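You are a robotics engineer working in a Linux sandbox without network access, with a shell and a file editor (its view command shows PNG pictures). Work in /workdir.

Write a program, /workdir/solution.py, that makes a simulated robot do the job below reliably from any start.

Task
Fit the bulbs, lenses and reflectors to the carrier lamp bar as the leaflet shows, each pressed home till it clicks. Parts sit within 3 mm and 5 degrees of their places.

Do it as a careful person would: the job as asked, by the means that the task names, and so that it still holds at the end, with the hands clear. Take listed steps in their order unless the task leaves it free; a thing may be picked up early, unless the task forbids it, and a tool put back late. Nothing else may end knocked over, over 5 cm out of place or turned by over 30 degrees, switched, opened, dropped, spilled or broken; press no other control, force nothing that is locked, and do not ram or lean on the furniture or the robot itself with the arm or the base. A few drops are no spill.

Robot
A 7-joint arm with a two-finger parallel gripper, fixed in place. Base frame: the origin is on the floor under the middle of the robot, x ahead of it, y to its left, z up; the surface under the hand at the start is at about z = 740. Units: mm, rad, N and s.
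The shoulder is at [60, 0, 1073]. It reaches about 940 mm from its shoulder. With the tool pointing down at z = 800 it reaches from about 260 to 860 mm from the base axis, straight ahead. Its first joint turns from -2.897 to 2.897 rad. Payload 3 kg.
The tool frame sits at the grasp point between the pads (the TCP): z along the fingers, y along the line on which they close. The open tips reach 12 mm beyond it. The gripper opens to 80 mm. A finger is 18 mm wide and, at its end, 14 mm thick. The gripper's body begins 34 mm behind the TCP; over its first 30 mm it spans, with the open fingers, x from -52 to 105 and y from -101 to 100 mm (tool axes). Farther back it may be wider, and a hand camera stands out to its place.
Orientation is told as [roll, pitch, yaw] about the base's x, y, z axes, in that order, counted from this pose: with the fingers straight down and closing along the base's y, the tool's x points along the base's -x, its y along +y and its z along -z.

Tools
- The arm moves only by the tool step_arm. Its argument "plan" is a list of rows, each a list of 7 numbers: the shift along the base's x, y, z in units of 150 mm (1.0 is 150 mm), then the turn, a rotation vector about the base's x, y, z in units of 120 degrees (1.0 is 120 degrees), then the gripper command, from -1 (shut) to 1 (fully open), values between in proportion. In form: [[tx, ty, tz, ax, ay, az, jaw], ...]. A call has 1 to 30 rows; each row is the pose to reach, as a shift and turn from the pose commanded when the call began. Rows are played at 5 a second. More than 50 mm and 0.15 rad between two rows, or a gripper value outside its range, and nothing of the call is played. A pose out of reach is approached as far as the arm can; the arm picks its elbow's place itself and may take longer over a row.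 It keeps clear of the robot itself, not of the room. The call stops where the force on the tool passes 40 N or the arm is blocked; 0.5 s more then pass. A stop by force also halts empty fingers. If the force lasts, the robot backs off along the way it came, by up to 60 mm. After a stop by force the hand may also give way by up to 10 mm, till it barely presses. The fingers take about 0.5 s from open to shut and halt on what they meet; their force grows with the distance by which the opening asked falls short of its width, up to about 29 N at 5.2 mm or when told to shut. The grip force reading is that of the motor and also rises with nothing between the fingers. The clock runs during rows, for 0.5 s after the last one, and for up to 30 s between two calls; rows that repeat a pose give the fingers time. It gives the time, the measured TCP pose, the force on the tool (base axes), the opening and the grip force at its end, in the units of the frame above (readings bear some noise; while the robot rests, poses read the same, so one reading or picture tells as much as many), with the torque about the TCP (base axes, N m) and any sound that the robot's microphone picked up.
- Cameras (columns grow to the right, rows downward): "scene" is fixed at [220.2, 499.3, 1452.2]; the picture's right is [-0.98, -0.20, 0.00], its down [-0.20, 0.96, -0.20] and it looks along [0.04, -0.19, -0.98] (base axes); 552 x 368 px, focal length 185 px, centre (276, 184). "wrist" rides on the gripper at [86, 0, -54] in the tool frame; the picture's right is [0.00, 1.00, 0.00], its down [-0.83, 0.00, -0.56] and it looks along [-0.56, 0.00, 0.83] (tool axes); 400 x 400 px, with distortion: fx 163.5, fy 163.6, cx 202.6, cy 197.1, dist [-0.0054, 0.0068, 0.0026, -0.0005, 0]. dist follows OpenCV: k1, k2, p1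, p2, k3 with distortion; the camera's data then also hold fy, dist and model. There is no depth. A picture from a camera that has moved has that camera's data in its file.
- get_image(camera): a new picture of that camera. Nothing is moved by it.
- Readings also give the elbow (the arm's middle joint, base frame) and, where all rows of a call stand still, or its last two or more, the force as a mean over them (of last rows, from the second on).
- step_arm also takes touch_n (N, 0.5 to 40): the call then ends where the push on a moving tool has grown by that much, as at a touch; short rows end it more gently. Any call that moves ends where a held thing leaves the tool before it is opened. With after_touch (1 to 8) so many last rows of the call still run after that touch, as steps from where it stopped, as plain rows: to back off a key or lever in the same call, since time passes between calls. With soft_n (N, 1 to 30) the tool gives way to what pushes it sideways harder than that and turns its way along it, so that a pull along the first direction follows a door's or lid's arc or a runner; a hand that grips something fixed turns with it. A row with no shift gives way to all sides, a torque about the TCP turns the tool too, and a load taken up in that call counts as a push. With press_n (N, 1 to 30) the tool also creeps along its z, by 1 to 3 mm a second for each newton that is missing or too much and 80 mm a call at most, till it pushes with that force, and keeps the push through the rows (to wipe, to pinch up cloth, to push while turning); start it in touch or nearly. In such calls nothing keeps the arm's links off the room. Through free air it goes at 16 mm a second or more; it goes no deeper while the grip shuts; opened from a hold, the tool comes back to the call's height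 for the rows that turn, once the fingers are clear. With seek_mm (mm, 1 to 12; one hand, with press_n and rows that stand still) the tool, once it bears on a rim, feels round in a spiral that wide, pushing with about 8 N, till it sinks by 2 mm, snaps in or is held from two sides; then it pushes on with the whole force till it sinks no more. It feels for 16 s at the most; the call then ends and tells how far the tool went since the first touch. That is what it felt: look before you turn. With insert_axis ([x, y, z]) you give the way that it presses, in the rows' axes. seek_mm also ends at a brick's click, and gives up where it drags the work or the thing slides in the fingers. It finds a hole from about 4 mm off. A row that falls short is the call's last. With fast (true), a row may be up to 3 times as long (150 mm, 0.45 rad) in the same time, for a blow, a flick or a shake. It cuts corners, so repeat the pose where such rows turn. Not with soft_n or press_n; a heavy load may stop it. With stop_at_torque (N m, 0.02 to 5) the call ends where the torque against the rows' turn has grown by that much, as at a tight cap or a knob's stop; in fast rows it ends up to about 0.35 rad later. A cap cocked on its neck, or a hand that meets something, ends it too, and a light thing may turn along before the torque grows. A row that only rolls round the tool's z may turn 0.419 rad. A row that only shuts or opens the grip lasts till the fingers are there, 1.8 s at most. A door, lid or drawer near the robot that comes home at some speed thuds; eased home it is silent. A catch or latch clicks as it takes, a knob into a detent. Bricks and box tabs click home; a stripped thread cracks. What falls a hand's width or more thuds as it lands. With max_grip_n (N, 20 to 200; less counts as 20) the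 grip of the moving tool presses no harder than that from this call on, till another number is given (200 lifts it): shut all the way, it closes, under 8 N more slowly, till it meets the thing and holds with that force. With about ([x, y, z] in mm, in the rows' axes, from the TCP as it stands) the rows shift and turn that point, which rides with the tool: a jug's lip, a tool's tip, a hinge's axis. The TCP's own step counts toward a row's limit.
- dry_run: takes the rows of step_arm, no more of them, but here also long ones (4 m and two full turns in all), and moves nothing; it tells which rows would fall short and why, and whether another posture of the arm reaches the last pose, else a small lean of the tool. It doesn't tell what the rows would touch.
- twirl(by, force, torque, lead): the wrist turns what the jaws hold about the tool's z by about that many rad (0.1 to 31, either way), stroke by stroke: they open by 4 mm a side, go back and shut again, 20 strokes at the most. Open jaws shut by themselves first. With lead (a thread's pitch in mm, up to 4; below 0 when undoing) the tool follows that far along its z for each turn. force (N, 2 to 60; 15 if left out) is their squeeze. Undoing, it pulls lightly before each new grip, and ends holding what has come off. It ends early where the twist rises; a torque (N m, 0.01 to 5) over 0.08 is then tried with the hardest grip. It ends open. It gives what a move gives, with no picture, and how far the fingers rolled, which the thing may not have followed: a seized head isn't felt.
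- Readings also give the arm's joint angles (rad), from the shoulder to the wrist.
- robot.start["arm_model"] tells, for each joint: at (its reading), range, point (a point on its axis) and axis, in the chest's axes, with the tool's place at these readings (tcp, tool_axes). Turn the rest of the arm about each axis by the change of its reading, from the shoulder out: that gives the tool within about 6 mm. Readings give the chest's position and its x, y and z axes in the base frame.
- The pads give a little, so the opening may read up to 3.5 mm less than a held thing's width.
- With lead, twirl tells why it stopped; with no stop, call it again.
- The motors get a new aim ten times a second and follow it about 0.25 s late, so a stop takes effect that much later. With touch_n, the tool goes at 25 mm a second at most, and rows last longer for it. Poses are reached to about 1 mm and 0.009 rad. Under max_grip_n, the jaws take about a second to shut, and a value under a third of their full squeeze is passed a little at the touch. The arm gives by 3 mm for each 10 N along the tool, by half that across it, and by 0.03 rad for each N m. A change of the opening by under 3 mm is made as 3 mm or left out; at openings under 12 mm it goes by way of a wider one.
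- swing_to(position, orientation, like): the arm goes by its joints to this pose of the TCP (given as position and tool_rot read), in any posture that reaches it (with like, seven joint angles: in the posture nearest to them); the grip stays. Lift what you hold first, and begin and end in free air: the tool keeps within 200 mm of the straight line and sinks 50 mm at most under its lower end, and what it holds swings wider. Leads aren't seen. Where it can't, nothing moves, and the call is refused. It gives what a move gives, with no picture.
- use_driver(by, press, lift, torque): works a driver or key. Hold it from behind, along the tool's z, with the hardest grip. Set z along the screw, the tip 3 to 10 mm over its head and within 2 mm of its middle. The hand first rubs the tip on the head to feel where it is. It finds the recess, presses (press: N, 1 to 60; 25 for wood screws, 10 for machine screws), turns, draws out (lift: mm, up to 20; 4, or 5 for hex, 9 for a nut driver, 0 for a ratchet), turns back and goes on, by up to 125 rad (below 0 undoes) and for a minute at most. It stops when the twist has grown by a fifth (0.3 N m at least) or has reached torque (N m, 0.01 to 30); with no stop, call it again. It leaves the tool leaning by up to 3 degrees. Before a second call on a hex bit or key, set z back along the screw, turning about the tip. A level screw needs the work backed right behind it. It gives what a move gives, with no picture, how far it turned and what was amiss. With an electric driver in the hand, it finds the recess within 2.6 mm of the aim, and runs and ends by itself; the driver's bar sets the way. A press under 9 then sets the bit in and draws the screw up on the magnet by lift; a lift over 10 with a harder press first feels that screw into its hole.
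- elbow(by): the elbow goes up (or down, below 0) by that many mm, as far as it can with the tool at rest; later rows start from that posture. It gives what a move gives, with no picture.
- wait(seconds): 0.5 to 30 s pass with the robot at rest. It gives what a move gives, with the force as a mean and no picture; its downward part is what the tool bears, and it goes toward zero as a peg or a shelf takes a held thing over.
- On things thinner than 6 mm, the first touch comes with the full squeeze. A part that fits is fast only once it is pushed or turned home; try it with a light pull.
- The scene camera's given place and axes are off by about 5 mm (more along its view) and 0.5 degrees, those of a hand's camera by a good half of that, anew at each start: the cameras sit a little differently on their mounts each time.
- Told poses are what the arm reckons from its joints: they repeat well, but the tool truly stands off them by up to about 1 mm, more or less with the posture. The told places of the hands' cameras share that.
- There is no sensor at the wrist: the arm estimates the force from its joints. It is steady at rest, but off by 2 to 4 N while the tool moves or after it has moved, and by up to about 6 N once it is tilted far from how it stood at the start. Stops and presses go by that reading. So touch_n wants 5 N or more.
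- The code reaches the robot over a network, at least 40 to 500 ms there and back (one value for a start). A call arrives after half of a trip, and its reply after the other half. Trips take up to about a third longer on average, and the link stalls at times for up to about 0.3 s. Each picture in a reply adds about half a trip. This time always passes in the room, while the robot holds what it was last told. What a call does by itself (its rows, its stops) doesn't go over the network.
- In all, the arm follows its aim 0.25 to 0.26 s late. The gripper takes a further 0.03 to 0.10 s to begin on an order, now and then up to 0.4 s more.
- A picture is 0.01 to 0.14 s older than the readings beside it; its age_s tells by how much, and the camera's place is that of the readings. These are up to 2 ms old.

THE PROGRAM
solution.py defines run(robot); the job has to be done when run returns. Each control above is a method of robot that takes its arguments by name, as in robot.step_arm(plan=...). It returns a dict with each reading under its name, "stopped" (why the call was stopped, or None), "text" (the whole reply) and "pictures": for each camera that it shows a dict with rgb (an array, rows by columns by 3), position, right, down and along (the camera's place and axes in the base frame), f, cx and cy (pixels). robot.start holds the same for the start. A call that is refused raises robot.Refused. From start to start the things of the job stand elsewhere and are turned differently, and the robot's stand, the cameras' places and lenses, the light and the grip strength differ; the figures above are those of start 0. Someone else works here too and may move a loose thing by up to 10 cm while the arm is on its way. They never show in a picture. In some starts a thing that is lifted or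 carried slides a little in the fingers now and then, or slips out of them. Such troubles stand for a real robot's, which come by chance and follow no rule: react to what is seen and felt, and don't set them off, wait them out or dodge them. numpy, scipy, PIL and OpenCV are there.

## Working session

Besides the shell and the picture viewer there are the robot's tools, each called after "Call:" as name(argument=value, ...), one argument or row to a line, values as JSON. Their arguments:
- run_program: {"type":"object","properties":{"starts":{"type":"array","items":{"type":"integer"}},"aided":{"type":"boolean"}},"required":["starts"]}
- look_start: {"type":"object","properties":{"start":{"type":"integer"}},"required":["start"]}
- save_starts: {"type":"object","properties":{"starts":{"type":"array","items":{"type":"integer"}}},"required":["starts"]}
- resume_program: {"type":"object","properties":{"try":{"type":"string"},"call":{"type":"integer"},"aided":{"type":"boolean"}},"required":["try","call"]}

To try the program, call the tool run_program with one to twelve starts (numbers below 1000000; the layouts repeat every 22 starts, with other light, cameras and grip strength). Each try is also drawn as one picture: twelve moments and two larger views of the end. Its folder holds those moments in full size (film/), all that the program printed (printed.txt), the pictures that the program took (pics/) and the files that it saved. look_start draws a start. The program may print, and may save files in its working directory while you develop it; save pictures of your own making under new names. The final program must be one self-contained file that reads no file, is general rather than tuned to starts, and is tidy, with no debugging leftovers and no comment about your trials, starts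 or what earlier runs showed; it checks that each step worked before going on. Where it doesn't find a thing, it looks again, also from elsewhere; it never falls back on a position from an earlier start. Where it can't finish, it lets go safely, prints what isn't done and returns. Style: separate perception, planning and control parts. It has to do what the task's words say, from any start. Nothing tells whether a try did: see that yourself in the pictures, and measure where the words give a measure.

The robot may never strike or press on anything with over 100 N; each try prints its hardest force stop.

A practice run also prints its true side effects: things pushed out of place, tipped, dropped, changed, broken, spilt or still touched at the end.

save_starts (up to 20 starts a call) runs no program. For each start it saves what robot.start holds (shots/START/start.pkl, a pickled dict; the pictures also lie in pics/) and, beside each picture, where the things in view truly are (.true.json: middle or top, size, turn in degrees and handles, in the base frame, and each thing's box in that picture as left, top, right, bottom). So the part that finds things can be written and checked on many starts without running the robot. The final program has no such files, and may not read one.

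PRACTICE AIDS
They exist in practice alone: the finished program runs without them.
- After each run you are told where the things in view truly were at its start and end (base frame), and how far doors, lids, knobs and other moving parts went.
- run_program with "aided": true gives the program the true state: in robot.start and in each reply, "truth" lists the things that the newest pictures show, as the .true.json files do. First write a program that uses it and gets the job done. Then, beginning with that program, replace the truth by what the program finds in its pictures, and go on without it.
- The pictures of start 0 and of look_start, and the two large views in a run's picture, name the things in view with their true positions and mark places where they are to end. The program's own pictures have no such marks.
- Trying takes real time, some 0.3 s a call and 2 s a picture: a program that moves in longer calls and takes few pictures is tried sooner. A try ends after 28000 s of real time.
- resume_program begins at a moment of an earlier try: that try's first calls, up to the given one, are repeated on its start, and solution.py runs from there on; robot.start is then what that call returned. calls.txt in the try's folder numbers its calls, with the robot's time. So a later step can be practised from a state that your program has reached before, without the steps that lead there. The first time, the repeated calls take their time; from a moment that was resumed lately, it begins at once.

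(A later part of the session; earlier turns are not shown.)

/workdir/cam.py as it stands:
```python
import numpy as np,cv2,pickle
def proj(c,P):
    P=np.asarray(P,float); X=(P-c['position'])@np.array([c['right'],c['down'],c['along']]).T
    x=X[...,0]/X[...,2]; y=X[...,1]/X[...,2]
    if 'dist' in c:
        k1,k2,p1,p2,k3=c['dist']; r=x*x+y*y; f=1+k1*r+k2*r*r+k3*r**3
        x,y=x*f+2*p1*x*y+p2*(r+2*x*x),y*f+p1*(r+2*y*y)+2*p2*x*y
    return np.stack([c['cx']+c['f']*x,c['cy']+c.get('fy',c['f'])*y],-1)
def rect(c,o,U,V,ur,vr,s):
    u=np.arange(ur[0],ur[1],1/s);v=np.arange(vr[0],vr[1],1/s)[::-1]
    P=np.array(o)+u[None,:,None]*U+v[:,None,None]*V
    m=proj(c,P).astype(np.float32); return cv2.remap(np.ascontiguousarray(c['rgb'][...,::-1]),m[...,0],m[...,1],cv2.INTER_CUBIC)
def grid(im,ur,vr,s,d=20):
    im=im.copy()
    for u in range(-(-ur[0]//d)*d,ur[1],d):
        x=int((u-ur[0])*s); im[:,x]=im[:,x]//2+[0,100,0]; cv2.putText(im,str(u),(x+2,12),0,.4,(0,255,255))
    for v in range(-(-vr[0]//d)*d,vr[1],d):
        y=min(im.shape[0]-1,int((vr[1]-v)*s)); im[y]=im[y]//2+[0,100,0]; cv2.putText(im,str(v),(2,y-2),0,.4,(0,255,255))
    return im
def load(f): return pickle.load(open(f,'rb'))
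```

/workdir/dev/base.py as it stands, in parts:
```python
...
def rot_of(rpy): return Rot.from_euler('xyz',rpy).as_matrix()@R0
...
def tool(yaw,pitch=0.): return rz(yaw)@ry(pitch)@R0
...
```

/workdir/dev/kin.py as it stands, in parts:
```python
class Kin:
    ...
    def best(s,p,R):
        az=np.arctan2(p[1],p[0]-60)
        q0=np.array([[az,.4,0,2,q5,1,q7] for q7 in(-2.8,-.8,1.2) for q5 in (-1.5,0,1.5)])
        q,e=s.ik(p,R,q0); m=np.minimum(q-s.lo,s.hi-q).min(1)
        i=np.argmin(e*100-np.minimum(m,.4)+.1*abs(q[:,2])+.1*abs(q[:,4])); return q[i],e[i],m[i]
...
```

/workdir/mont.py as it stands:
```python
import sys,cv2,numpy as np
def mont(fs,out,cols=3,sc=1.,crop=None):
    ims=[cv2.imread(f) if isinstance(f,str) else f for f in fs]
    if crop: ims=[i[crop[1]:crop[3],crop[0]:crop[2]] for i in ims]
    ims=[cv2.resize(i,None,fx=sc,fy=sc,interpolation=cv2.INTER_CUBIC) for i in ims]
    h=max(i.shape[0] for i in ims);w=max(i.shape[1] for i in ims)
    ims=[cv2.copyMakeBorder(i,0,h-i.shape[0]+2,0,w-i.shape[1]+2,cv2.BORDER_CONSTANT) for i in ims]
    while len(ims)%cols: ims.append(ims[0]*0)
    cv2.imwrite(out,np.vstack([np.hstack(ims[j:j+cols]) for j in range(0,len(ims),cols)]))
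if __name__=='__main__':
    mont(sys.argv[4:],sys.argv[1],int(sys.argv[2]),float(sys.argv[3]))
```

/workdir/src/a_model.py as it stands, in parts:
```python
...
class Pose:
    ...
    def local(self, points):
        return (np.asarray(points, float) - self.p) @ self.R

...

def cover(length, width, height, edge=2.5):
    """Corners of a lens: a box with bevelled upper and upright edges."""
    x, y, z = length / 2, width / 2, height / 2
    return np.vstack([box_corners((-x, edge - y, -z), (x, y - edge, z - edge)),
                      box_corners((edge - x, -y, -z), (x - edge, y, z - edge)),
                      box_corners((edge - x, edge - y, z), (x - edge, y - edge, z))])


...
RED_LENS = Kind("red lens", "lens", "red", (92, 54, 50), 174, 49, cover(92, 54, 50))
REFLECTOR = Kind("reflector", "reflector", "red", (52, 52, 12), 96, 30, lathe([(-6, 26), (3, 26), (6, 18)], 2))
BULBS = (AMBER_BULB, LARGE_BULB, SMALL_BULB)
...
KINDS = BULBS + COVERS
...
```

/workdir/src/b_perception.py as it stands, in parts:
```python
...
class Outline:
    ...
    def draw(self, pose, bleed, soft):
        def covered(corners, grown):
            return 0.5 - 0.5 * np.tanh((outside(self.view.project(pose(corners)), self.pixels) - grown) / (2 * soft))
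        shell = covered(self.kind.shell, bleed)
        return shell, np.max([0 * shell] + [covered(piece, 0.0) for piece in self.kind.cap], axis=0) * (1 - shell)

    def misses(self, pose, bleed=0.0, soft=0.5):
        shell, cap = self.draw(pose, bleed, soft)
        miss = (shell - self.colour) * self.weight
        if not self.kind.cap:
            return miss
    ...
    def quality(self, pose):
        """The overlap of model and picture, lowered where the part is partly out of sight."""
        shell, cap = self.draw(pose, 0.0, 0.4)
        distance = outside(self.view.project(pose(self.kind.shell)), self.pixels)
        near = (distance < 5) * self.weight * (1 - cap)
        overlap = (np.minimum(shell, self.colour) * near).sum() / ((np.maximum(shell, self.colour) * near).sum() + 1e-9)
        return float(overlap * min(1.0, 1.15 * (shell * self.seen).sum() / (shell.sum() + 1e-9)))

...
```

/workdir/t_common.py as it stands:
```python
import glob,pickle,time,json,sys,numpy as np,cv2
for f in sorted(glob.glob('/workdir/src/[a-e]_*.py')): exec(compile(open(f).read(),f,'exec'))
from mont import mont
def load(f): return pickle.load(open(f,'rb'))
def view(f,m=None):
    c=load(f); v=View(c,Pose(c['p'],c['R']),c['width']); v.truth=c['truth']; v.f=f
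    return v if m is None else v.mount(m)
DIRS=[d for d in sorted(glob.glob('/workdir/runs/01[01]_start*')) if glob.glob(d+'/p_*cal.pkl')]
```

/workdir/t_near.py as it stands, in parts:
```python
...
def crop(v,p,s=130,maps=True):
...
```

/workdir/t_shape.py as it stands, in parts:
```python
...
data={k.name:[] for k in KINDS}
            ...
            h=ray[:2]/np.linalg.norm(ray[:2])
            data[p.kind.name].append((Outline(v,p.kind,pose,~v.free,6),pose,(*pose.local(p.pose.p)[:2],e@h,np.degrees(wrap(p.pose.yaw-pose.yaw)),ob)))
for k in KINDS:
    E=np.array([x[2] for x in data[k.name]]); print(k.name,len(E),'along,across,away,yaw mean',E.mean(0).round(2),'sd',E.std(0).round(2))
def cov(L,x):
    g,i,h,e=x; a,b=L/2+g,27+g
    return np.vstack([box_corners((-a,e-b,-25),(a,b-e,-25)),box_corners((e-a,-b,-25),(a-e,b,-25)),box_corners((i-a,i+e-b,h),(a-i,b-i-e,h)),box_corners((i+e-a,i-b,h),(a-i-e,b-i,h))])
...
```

View /workdir/v/a.png

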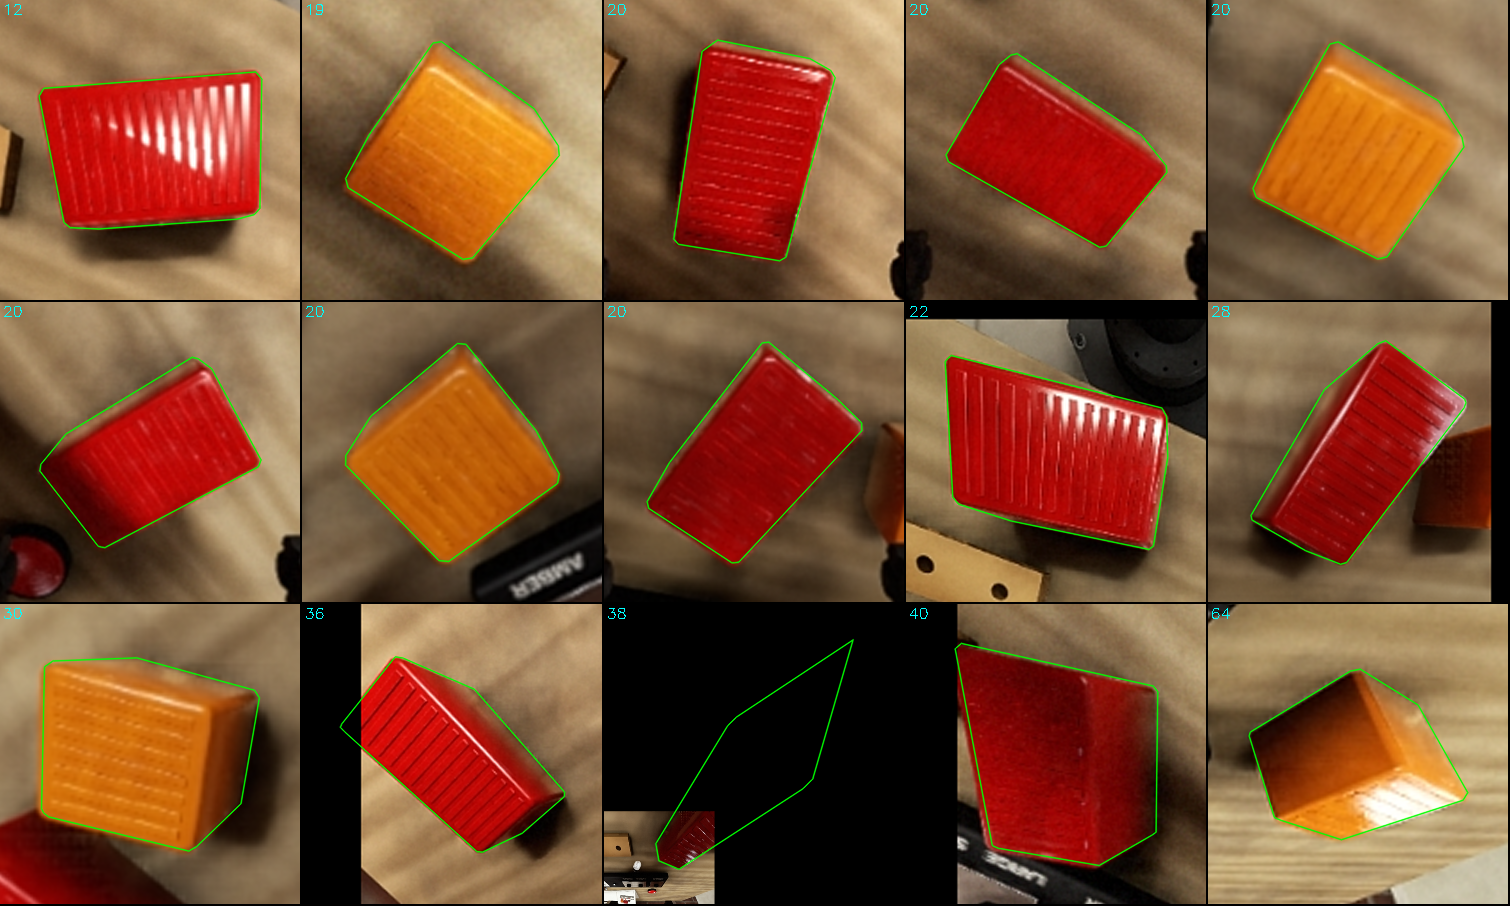

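```bash
cd /workdir && python - <<'E'
s=open('src/b_perception.py').read()
s=s.replace('''        shell = covered(self.kind.shell, bleed)
''','''        shell = covered(self.kind.shell, bleed)
        if self.kind.family == "lens":
            # Its flanks mirror the table when seen at a slant; only the upper end surely shows its colour.
            corners = pose(self.kind.shell)
            corners[:, 2] = np.maximum(corners[:, 2], corners[:, 2].max() - 12)
            shell = np.clip(self.colour, covered(pose.local(corners), bleed), shell)
''')
s=s.replace('''        near = (distance < 5) * self.weight * (1 - cap)''','''        near = (distance < 5) * self.weight * (1 - cap)''')
open('src/b_perception.py','w').write(s)
s=open('src/a_model.py').read()
s=s.replace("(3, 26), (6, 18)]","(4.5, 26), (6, 18)]").replace("def cover(length, width, height, edge=2.5)","def cover(length, width, height, edge=2.0)")
open('src/a_model.py','w').write(s)
s=open('t_shape.py').read()
s=s[:s.index('def cov(')]+'''
from t_near import crop
ims=[]
for k in KINDS:
    for o,pose,e,p in data[k.name]:
        if np.hypot(e[0],e[1])>1.9 or (abs(e[3])>8 and k is not REFLECTOR):
            im=crop(o.view,p); cv2.putText(im,'%.1f %.1f %.0f q%.2f'%(e[0],e[1],e[3],p.quality),(2,12),0,.45,(255,255,0)); ims.append(im)
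mont(ims[:24],'v/a.png',6)
'''
s=s.replace("pose.yaw)),ob)))","pose.yaw)),ob),p))")
open('t_shape.py','w').write(s)
E
python t_shape.py; python t_parts.py | sed 's/ leaf [^b]*/ /'
```

```text
amber bulb 31 along,across,away,yaw mean [ 0.34  0.13  0.14 -0.25  0.43] sd [0.72 0.68 0.79 7.15 0.14]
large bulb 25 along,across,away,yaw mean [0.39 0.01 0.32 0.9  0.39] sd [0.57 0.46 0.62 8.19 0.11]
small bulb 29 along,across,away,yaw mean [ 0.31  0.19  0.18 -0.41  0.42] sd [0.6  0.5  0.68 2.28 0.12]
amber lens 14 along,across,away,yaw mean [ 0.93 -0.88  1.09  0.18  0.43] sd [1.23 0.82 0.61 1.85 0.11]
red lens 23 along,across,away,yaw mean [ 0.81 -0.23  1.26  0.11  0.42] sd [1.25 0.78 0.95 0.61 0.11]
reflector 17 along,across,away,yaw mean [0.33 0.12 0.15 4.   0.4 ] sd [ 0.54  0.78  0.81 32.77  0.14]
_start0 b0.87(0,-0) b0.84(1,-0) b0.43(353,-16) b0.39(65,-88) n13/12 0.1 0.7 3.2
    rl0.97/2 rl0.98/2 rr0.91/1 al0.92/2 lb0.88/1 rr0.88/1 ab0.85/2 lb0.82/1 sb0.81/0 sb0.77/2 ab0.70/3 !!ab0.54/35 !!ab0.52/24 MISS amber lens [287. 248.  25.]
_start1 b0.96(0,1) b0.93(1,1) b0.41(482,-11) b0.39(420,-43) n12/12 0.1 0.6 3.6
    rl0.96/2 al0.97/2 rl0.94/2 al0.95/1 rr0.93/1 lb0.89/1 rr0.90/0 lb0.87/1 ab0.87/2 sb0.85/1 ab0.84/2 sb0.82/1
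_start3 b0.78(0,1) b0.74(1,1) b0.37(407,-15) b0.35(399,-3) n12/12 0.1 0.7 3.2
    al0.97/1 rl0.96/2 rl0.97/3 rr0.90/1 al0.91/2 lb0.89/0 rr0.89/1 lb0.86/1 ab0.85/1 sb0.83/1 sb0.83/1 ab0.80/2
_start5 b0.75(1,-1) b0.71(2,-2) b0.36(475,-70) b0.36(411,-17) n12/12 0.1 0.7 2.6
    rl0.96/1 rl0.96/2 al0.96/3 al0.96/1 rr0.91/1 lb0.87/0 rr0.91/2 sb0.84/0 ab0.82/9 sb0.84/1 lb0.84/2 ab0.80/4
_start6 b0.75(2,2) b0.72(1,-2) b0.58(362,-2) b0.43(408,-74) n12/12 0.1 0.7 3.4
    rl0.96/3 rl0.97/0 al0.94/3 al0.95/0 rr0.92/1 lb0.90/1 sb0.86/2 lb0.87/1 ab0.84/2 rr0.85/0 sb0.85/1 ab0.82/3
start10 b0.67(1,-0) b0.64(1,-0) b0.39(345,-12) b0.38(319,88) n12/12 0.1 0.7 3.3
    al0.97/3 rl0.95/4 rl0.95/2 rr0.89/2 lb0.92/1 rr0.91/2 ab0.89/1 lb0.89/2 ab0.81/4 sb0.81/11 sb0.79/1 !!al0.79/20 MISS amber lens [206. 205.  25.]
start11 b0.77(1,1) b0.71(2,1) b0.55(530,89) b0.37(72,-71) n13/12 0.1 0.6 2.6
    rl0.97/1 rl0.97/1 al0.95/3 al0.98/1 lb0.91/1 lb0.89/1 rr0.89/1 rr0.86/2 sb0.81/0 ab0.82/9 sb0.81/1 ab0.68/2 !!ab0.53/54
start12 b0.86(0,0) b0.83(0,0) b0.46(378,-12) b0.39(66,88) n13/12 0.1 0.6 2.6
    rl0.95/3 al0.96/2 al0.94/1 rl0.96/1 rr0.92/1 rr0.93/1 lb0.90/1 sb0.88/0 ab0.86/0 lb0.82/11 ab0.78/4 sb0.76/2 !!ab0.49/65
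start13 b0.89(1,-0) b0.86(0,-0) b0.52(363,-8) b0.39(66,-88) n12/12 0.1 0.7 2.4
    rl0.97/1 al0.96/1 rr0.90/1 rr0.93/1 lb0.89/0 al0.89/5 ab0.86/0 lb0.89/1 ab0.86/1 sb0.85/1 sb0.83/1 rl0.70/7
start14 b0.96(0,-0) b0.94(0,-0) b0.45(67,84) b0.41(64,-88) n13/12 0.1 0.7 3.0
    al0.97/1 rl0.96/3 rl0.97/1 rr0.92/0 rr0.92/1 lb0.88/1 sb0.88/0 sb0.86/0 ab0.86/1 ab0.80/1 lb0.78/2 !!ab0.52/47 !!lb0.50/305 MISS amber lens [270. 183.  25.]
start17 b0.83(1,1) b0.82(1,1) b0.38(62,89) b0.38(378,-11) n11/12 0.1 0.6 2.6
    rl0.96/2 rl0.95/2 rr0.91/1 al0.91/3 al0.92/3 lb0.89/0 lb0.88/1 ab0.87/1 ab0.84/1 sb0.84/1 rr0.61/1 MISS small bulb [ 185. -237.    7.]
start18 b0.86(1,1) b0.82(1,1) b0.61(360,-7) b0.34(345,-3) n13/12 0.1 0.7 2.8
    al0.96/2 rl0.96/1 al0.93/4 rr0.92/1 rr0.91/1 ab0.88/0 lb0.91/0 lb0.89/2 sb0.88/2 ab0.86/2 sb0.84/1 rl0.82/2 !!lb0.55/263
_start4 b0.89(1,-0) b0.84(1,-0) b0.53(361,4) b0.39(351,-4) n13/12 0.1 0.7 3.1
    rl0.97/2 rl0.97/1 al0.96/3 al0.90/5 rr0.93/1 rr0.93/1 lb0.88/1 ab0.86/1 lb0.85/1 sb0.84/0 sb0.80/0 ab0.77/3 !!ab0.52/52
_start7 b0.94(0,0) b0.85(1,0) b0.53(408,-4) b0.43(315,64) n12/12 0.1 0.7 3.3
    al0.97/2 rl0.96/2 al0.97/1 rl0.93/2 rr0.90/1 lb0.91/0 rr0.89/1 ab0.87/2 lb0.87/1 ab0.86/1 sb0.79/1 sb0.80/0
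_start8 b0.94(0,1) b0.90(0,1) b0.52(583,-87) b0.43(380,-15) n12/12 0.1 0.6 2.7
    rl0.96/2 rl0.96/2 al0.95/2 al0.93/2 rr0.92/1 rr0.91/1 lb0.89/1 ab0.87/1 sb0.83/1 ab0.81/1 sb0.76/3 lb0.74/2
```

View /workdir/v/a.png

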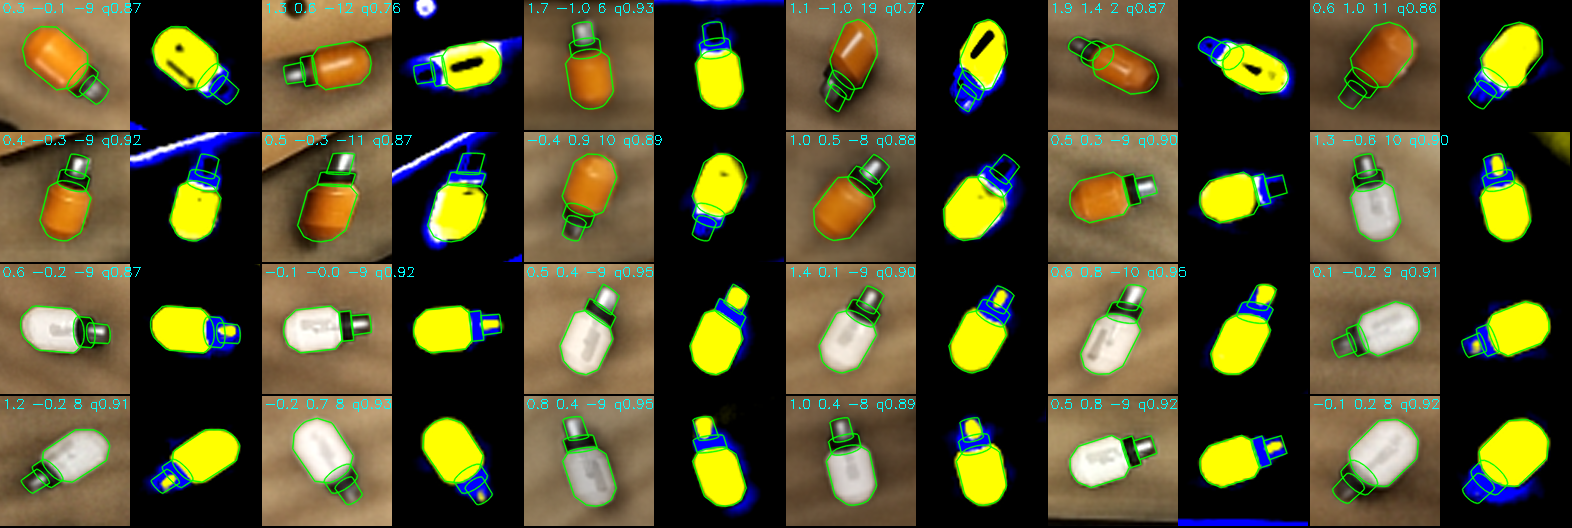

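```bash
cd /workdir
python - <<'E'
import pickle,numpy as np
exec(open('dev/base.py').read()); exec(open('dev/kin.py').read())
s=pickle.load(open('shots/0/start.pkl','rb')); k=Kin(s); np.set_printoptions(suppress=True,precision=2,linewidth=150)
print(k.lo,k.hi); print(k.pt.round(0)); print(k.ax.round(2))
for r in (400,600,750):
  for psi,pit,z in ((0,0,780),(90,0,780),(0,-42,795),(30,-42,795),(0,48,757),(60,48,757),(120,48,757),(155,48,757),(0,34,900),(150,34,900)):
    az=.8; p=np.array([60+r*np.cos(az),r*np.sin(az),z]); q,e,m=k.best(p,tool(az+np.radians(psi),np.radians(pit))); print(r,psi,pit,q,'%.3f %.2f'%(e,m))
E
grep -h "out of reach" -r runs/*/printed.txt | head -3 | cut -c1-600
```

```text
[-2.86 -1.73 -2.86  0.1  -2.86 -0.58 -3.65] [2.86 1.73 2.86 3.04 2.86 3.12 2.08]
[[  60.    0. 1073.]
 [  60.    0. 1073.]
 [ -16.  -35. 1378.]
 [  56.   -0. 1400.]
 [ 392.  162. 1279.]
 [ 392.  162. 1279.]
 [ 472.  200. 1172.]]
[[ 0.    0.    1.  ]
 [-0.42  0.91  0.  ]
 [-0.24 -0.11  0.96]
 [-0.44  0.9  -0.  ]
 [ 0.78  0.37 -0.5 ]
 [-0.43  0.9   0.  ]
 [ 0.    0.   -1.  ]]
400 0 0 [ 0.88  0.29 -0.06  2.69  0.11  0.16 -0.08] 0.000 0.35
400 90 0 [ 0.72  0.29  0.06  2.69 -0.1   0.16 -1.49] 0.000 0.35
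400 0 -42 [-1.02  1.31  1.1   2.78 -2.73  0.87  1.41] 0.000 0.13
400 30 -42 [ 0.85  0.24 -0.11  2.67  2.36  0.57 -2.87] 0.000 0.37
400 0 48 [ 0.82  0.65 -0.02  2.05  0.01  1.27 -0.01] 0.000 0.99
400 60 48 [ 1.04  0.56 -0.02  2.26 -0.66  1.07 -0.28] 0.000 0.78
400 120 48 [ 1.05  0.43 -0.03  2.56 -1.73  0.79 -0.2 ] 0.000 0.47
400 155 48 [ 0.91  0.38 -0.    2.66 -2.54  0.76 -0.07] 0.000 0.32
400 0 34 [ 0.81  0.18 -0.01  2.28  0.    1.27 -0.  ] 0.000 0.75
400 150 34 [ 0.71 -0.12  0.    2.77 -1.78  0.24 -0.99] 0.000 0.27
600 0 0 [ 0.85  0.63 -0.05  2.    0.06  0.51 -0.04] 0.000 1.03
600 90 0 [ 0.75  0.63  0.05  2.   -0.06  0.51 -1.53] 0.000 1.03
600 0 -42 [ 1.76  0.89 -0.85  2.09  2.46  0.42 -1.85] 0.000 0.40
600 30 -42 [ 0.78  0.58  0.03  2.07  2.02  0.36 -2.46] 0.000 0.84
600 0 48 [ 0.8   1.25 -0.01  0.88  0.01  1.85 -0.  ] 0.000 0.48
600 60 48 [ 0.98  0.97 -0.    1.45 -0.61  1.39 -0.54] 0.000 0.76
600 120 48 [ 1.92  1.17 -0.94  2.12  0.04  0.15 -1.53] 0.000 0.55
600 155 48 [ 0.8   0.67  0.02  2.05 -2.35  0.49 -0.42] 0.000 0.51
600 0 34 [ 0.81  0.73 -0.01  1.39  0.01  1.61 -0.  ] 0.000 0.99
600 150 34 [ 1.68  0.49 -0.87  2.35 -0.24 -0.01 -2.21] 0.000 0.56
750 0 0 [ 0.83  1.02 -0.04  1.23  0.04  0.88 -0.02] 0.000 0.70
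750 90 0 [ 0.77  1.02  0.04  1.23 -0.04  0.88 -1.55] 0.000 0.70
750 0 -42 [ 0.76  0.93  0.1   1.75  0.27 -0.28 -0.3 ] 0.000 0.30
750 30 -42 [ 0.19  1.07  0.65  1.72 -0.19 -0.04 -0.74] 0.000 0.54
750 0 48 [ 0.8   1.6  -0.    0.18  0.01  2.14  0.  ] 0.408 0.07
750 60 48 [ 1.22  1.39 -0.59  0.79 -0.03  1.53 -0.92] 0.165 0.33
750 120 48 [ 1.37  1.15 -0.61  1.46 -0.57  0.5  -1.27] 0.000 0.58
750 155 48 [ 1.42  1.22 -0.7   1.69  0.03 -0.23 -2.21] 0.000 0.35
750 0 34 [ 0.8   1.1   0.    0.74 -0.    1.86  0.  ] 0.233 0.62
750 150 34 [ 1.18  0.71 -0.42  1.75 -0.29  0.25 -2.23] 0.000 0.82
out of reach, approached as far as the arm can: row 4 (row 4: joint 1 at its end (1 is at the shoulder); short by 18.0 mm and 0.0 rad)
```

```bash
cd /workdir && ls runs/004_start24 runs/004_start24/film runs/005_start2 | head -70 | tr '\n' ' '; cat dev/e1.py | head -30; python - <<'E'
import cv2,glob
from mont import mont
ims=[]
import pickle,numpy as np
from cam import *
exec(open('dev/base.py').read())
L=[]
for i in range(40):
    s=load(f'shots/{i}/start.pkl'); c=s['pictures']['scene']; p=np.array(s['position'])+[0,0,60]; d=np.linalg.norm(p-c['position']); u=proj(c,p)
    if 50<u[0]<500 and 50<u[1]<320: L.append((d/c['f'],i,u))
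for d,i,u in sorted(L)[:8]:
    s=load(f'shots/{i}/start.pkl'); c=s['pictures']['scene']; k=400/(330/d); R=rot_of(s['tool_rot']); p=np.array(s['position'])
    im=cv2.warpAffine(np.ascontiguousarray(c['rgb'][...,::-1]),np.array([[k,0,200-k*u[0]],[0,k,200-k*u[1]]]),(400,400),flags=cv2.INTER_CUBIC)
    import itertools
    for lo,hi in (((-22,-100,-90),(22,100,-34)),((-52,-30,-86),(0,30,-47)),((60,-25,-90),(105,25,-50))):
        C=np.array(list(itertools.product(*zip(lo,hi))),float); q=(proj(c,C@R.T+p)-u)*k+200
        for a in range(8):
            for b in (1,2,4):
                if a&b==0: cv2.line(im,tuple(q[a].astype(int).tolist()),tuple(q[a|b].astype(int).tolist()),(0,255,0),1)
    ims.append(im)
mont(ims,'v/a.png',4)
E
```

```text
runs/004_start24: calls.txt film film.png p_000_all.pkl p_000_all.png p_001_leaf.pkl p_001_leaf.png p_002_leaf.pkl p_002_leaf.png p_003_leaf.pkl p_003_leaf.png p_004_leaf.pkl p_004_leaf.png p_005_leaf.pkl p_005_leaf.png p_006_leaf.pkl p_006_leaf.png p_007_leaf.pkl p_007_leaf.png p_008_leaf.pkl p_008_leaf.png p_009_bar.pkl p_009_bar.png p_010_bar.pkl p_010_bar.png p_011_bar.pkl p_011_bar.png p_012_bar.pkl p_012_bar.png p_013_bar.pkl p_013_bar.png p_014_part.pkl p_014_part.png p_015_part.pkl p_015_part.png p_016_part.pkl p_016_part.png p_017_part.pkl p_017_part.png p_018_part.pkl p_018_part.png p_019_part.pkl p_019_part.png p_020_part.pkl p_020_part.png pics printed.txt solution.py  runs/004_start24/film: 00_0s.png 01_6s.png 02_18s.png 03_25s.png 04_31s.png 05_38s.png 06_49s.png 07_56s.png 08_62s.png 09_69s.png 10_81s.png 11_85s.png  runs/005_start2: calls.txt film film.png p_000_hand.pkl p_000_hand.png def run(robot):
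    a=Arm(robot)
    c=np.array([587,630,740.]); y=np.radians(-52)
    U=np.array([np.cos(y),np.sin(y),0]);V=np.array([-U[1],U[0],0]);Z=np.array([0,0,1.])
    bottom=c-96*V; up=(134*V+265*Z)/297; n=np.cross(U,up)
    R=tool(y+np.pi/2,-0.45)
    t=time.time()
    d=a.move(a.p+[0,0,60]); print(time.time()-t); print(d.keys(),d['text'],d['pictures'].keys())
    def look(u,h,dist,tag):
        cp=bottom+u*U+h*up+n*dist
        a.move(cp-R@CAM,R); a.show(tag); t=time.time(); a.pic(tag); print(time.time()-t)
    look(0,170,260,'all')
    for u,h in [(-150,215),(-50,215),(50,215),(150,215),(150,110),(50,110),(-50,110),(-150,110)]:
        look(u,h,150,'leaf')
    a.move([400,450,1000],tool(np.radians(42)))
    b=np.array([382,533,740.]); y=np.radians(-48); U=np.array([np.cos(y),np.sin(y),0]);V=np.array([-U[1],U[0],0])
    for u in (-230,-130,0,130,230):
        R=tool(y+np.pi/2,0.35)
        cp=b+u*U+Z*140-V*20
        a.move(cp-R@CAM,R); a.show(); a.pic('bar')
    for q in [(323,450),(161,561),(253,299),(75,433),(529,228),(657,218),(214,426)]:
        R=tool(np.arctan2(q[1],q[0]),0.0)
        p=np.array([*q,810.])
        a.move([*a.p[:2],900]);a.move([*q,900],R); a.move(p); a.show(); a.pic('part')
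    a.move([*a.p[:2],950])
```

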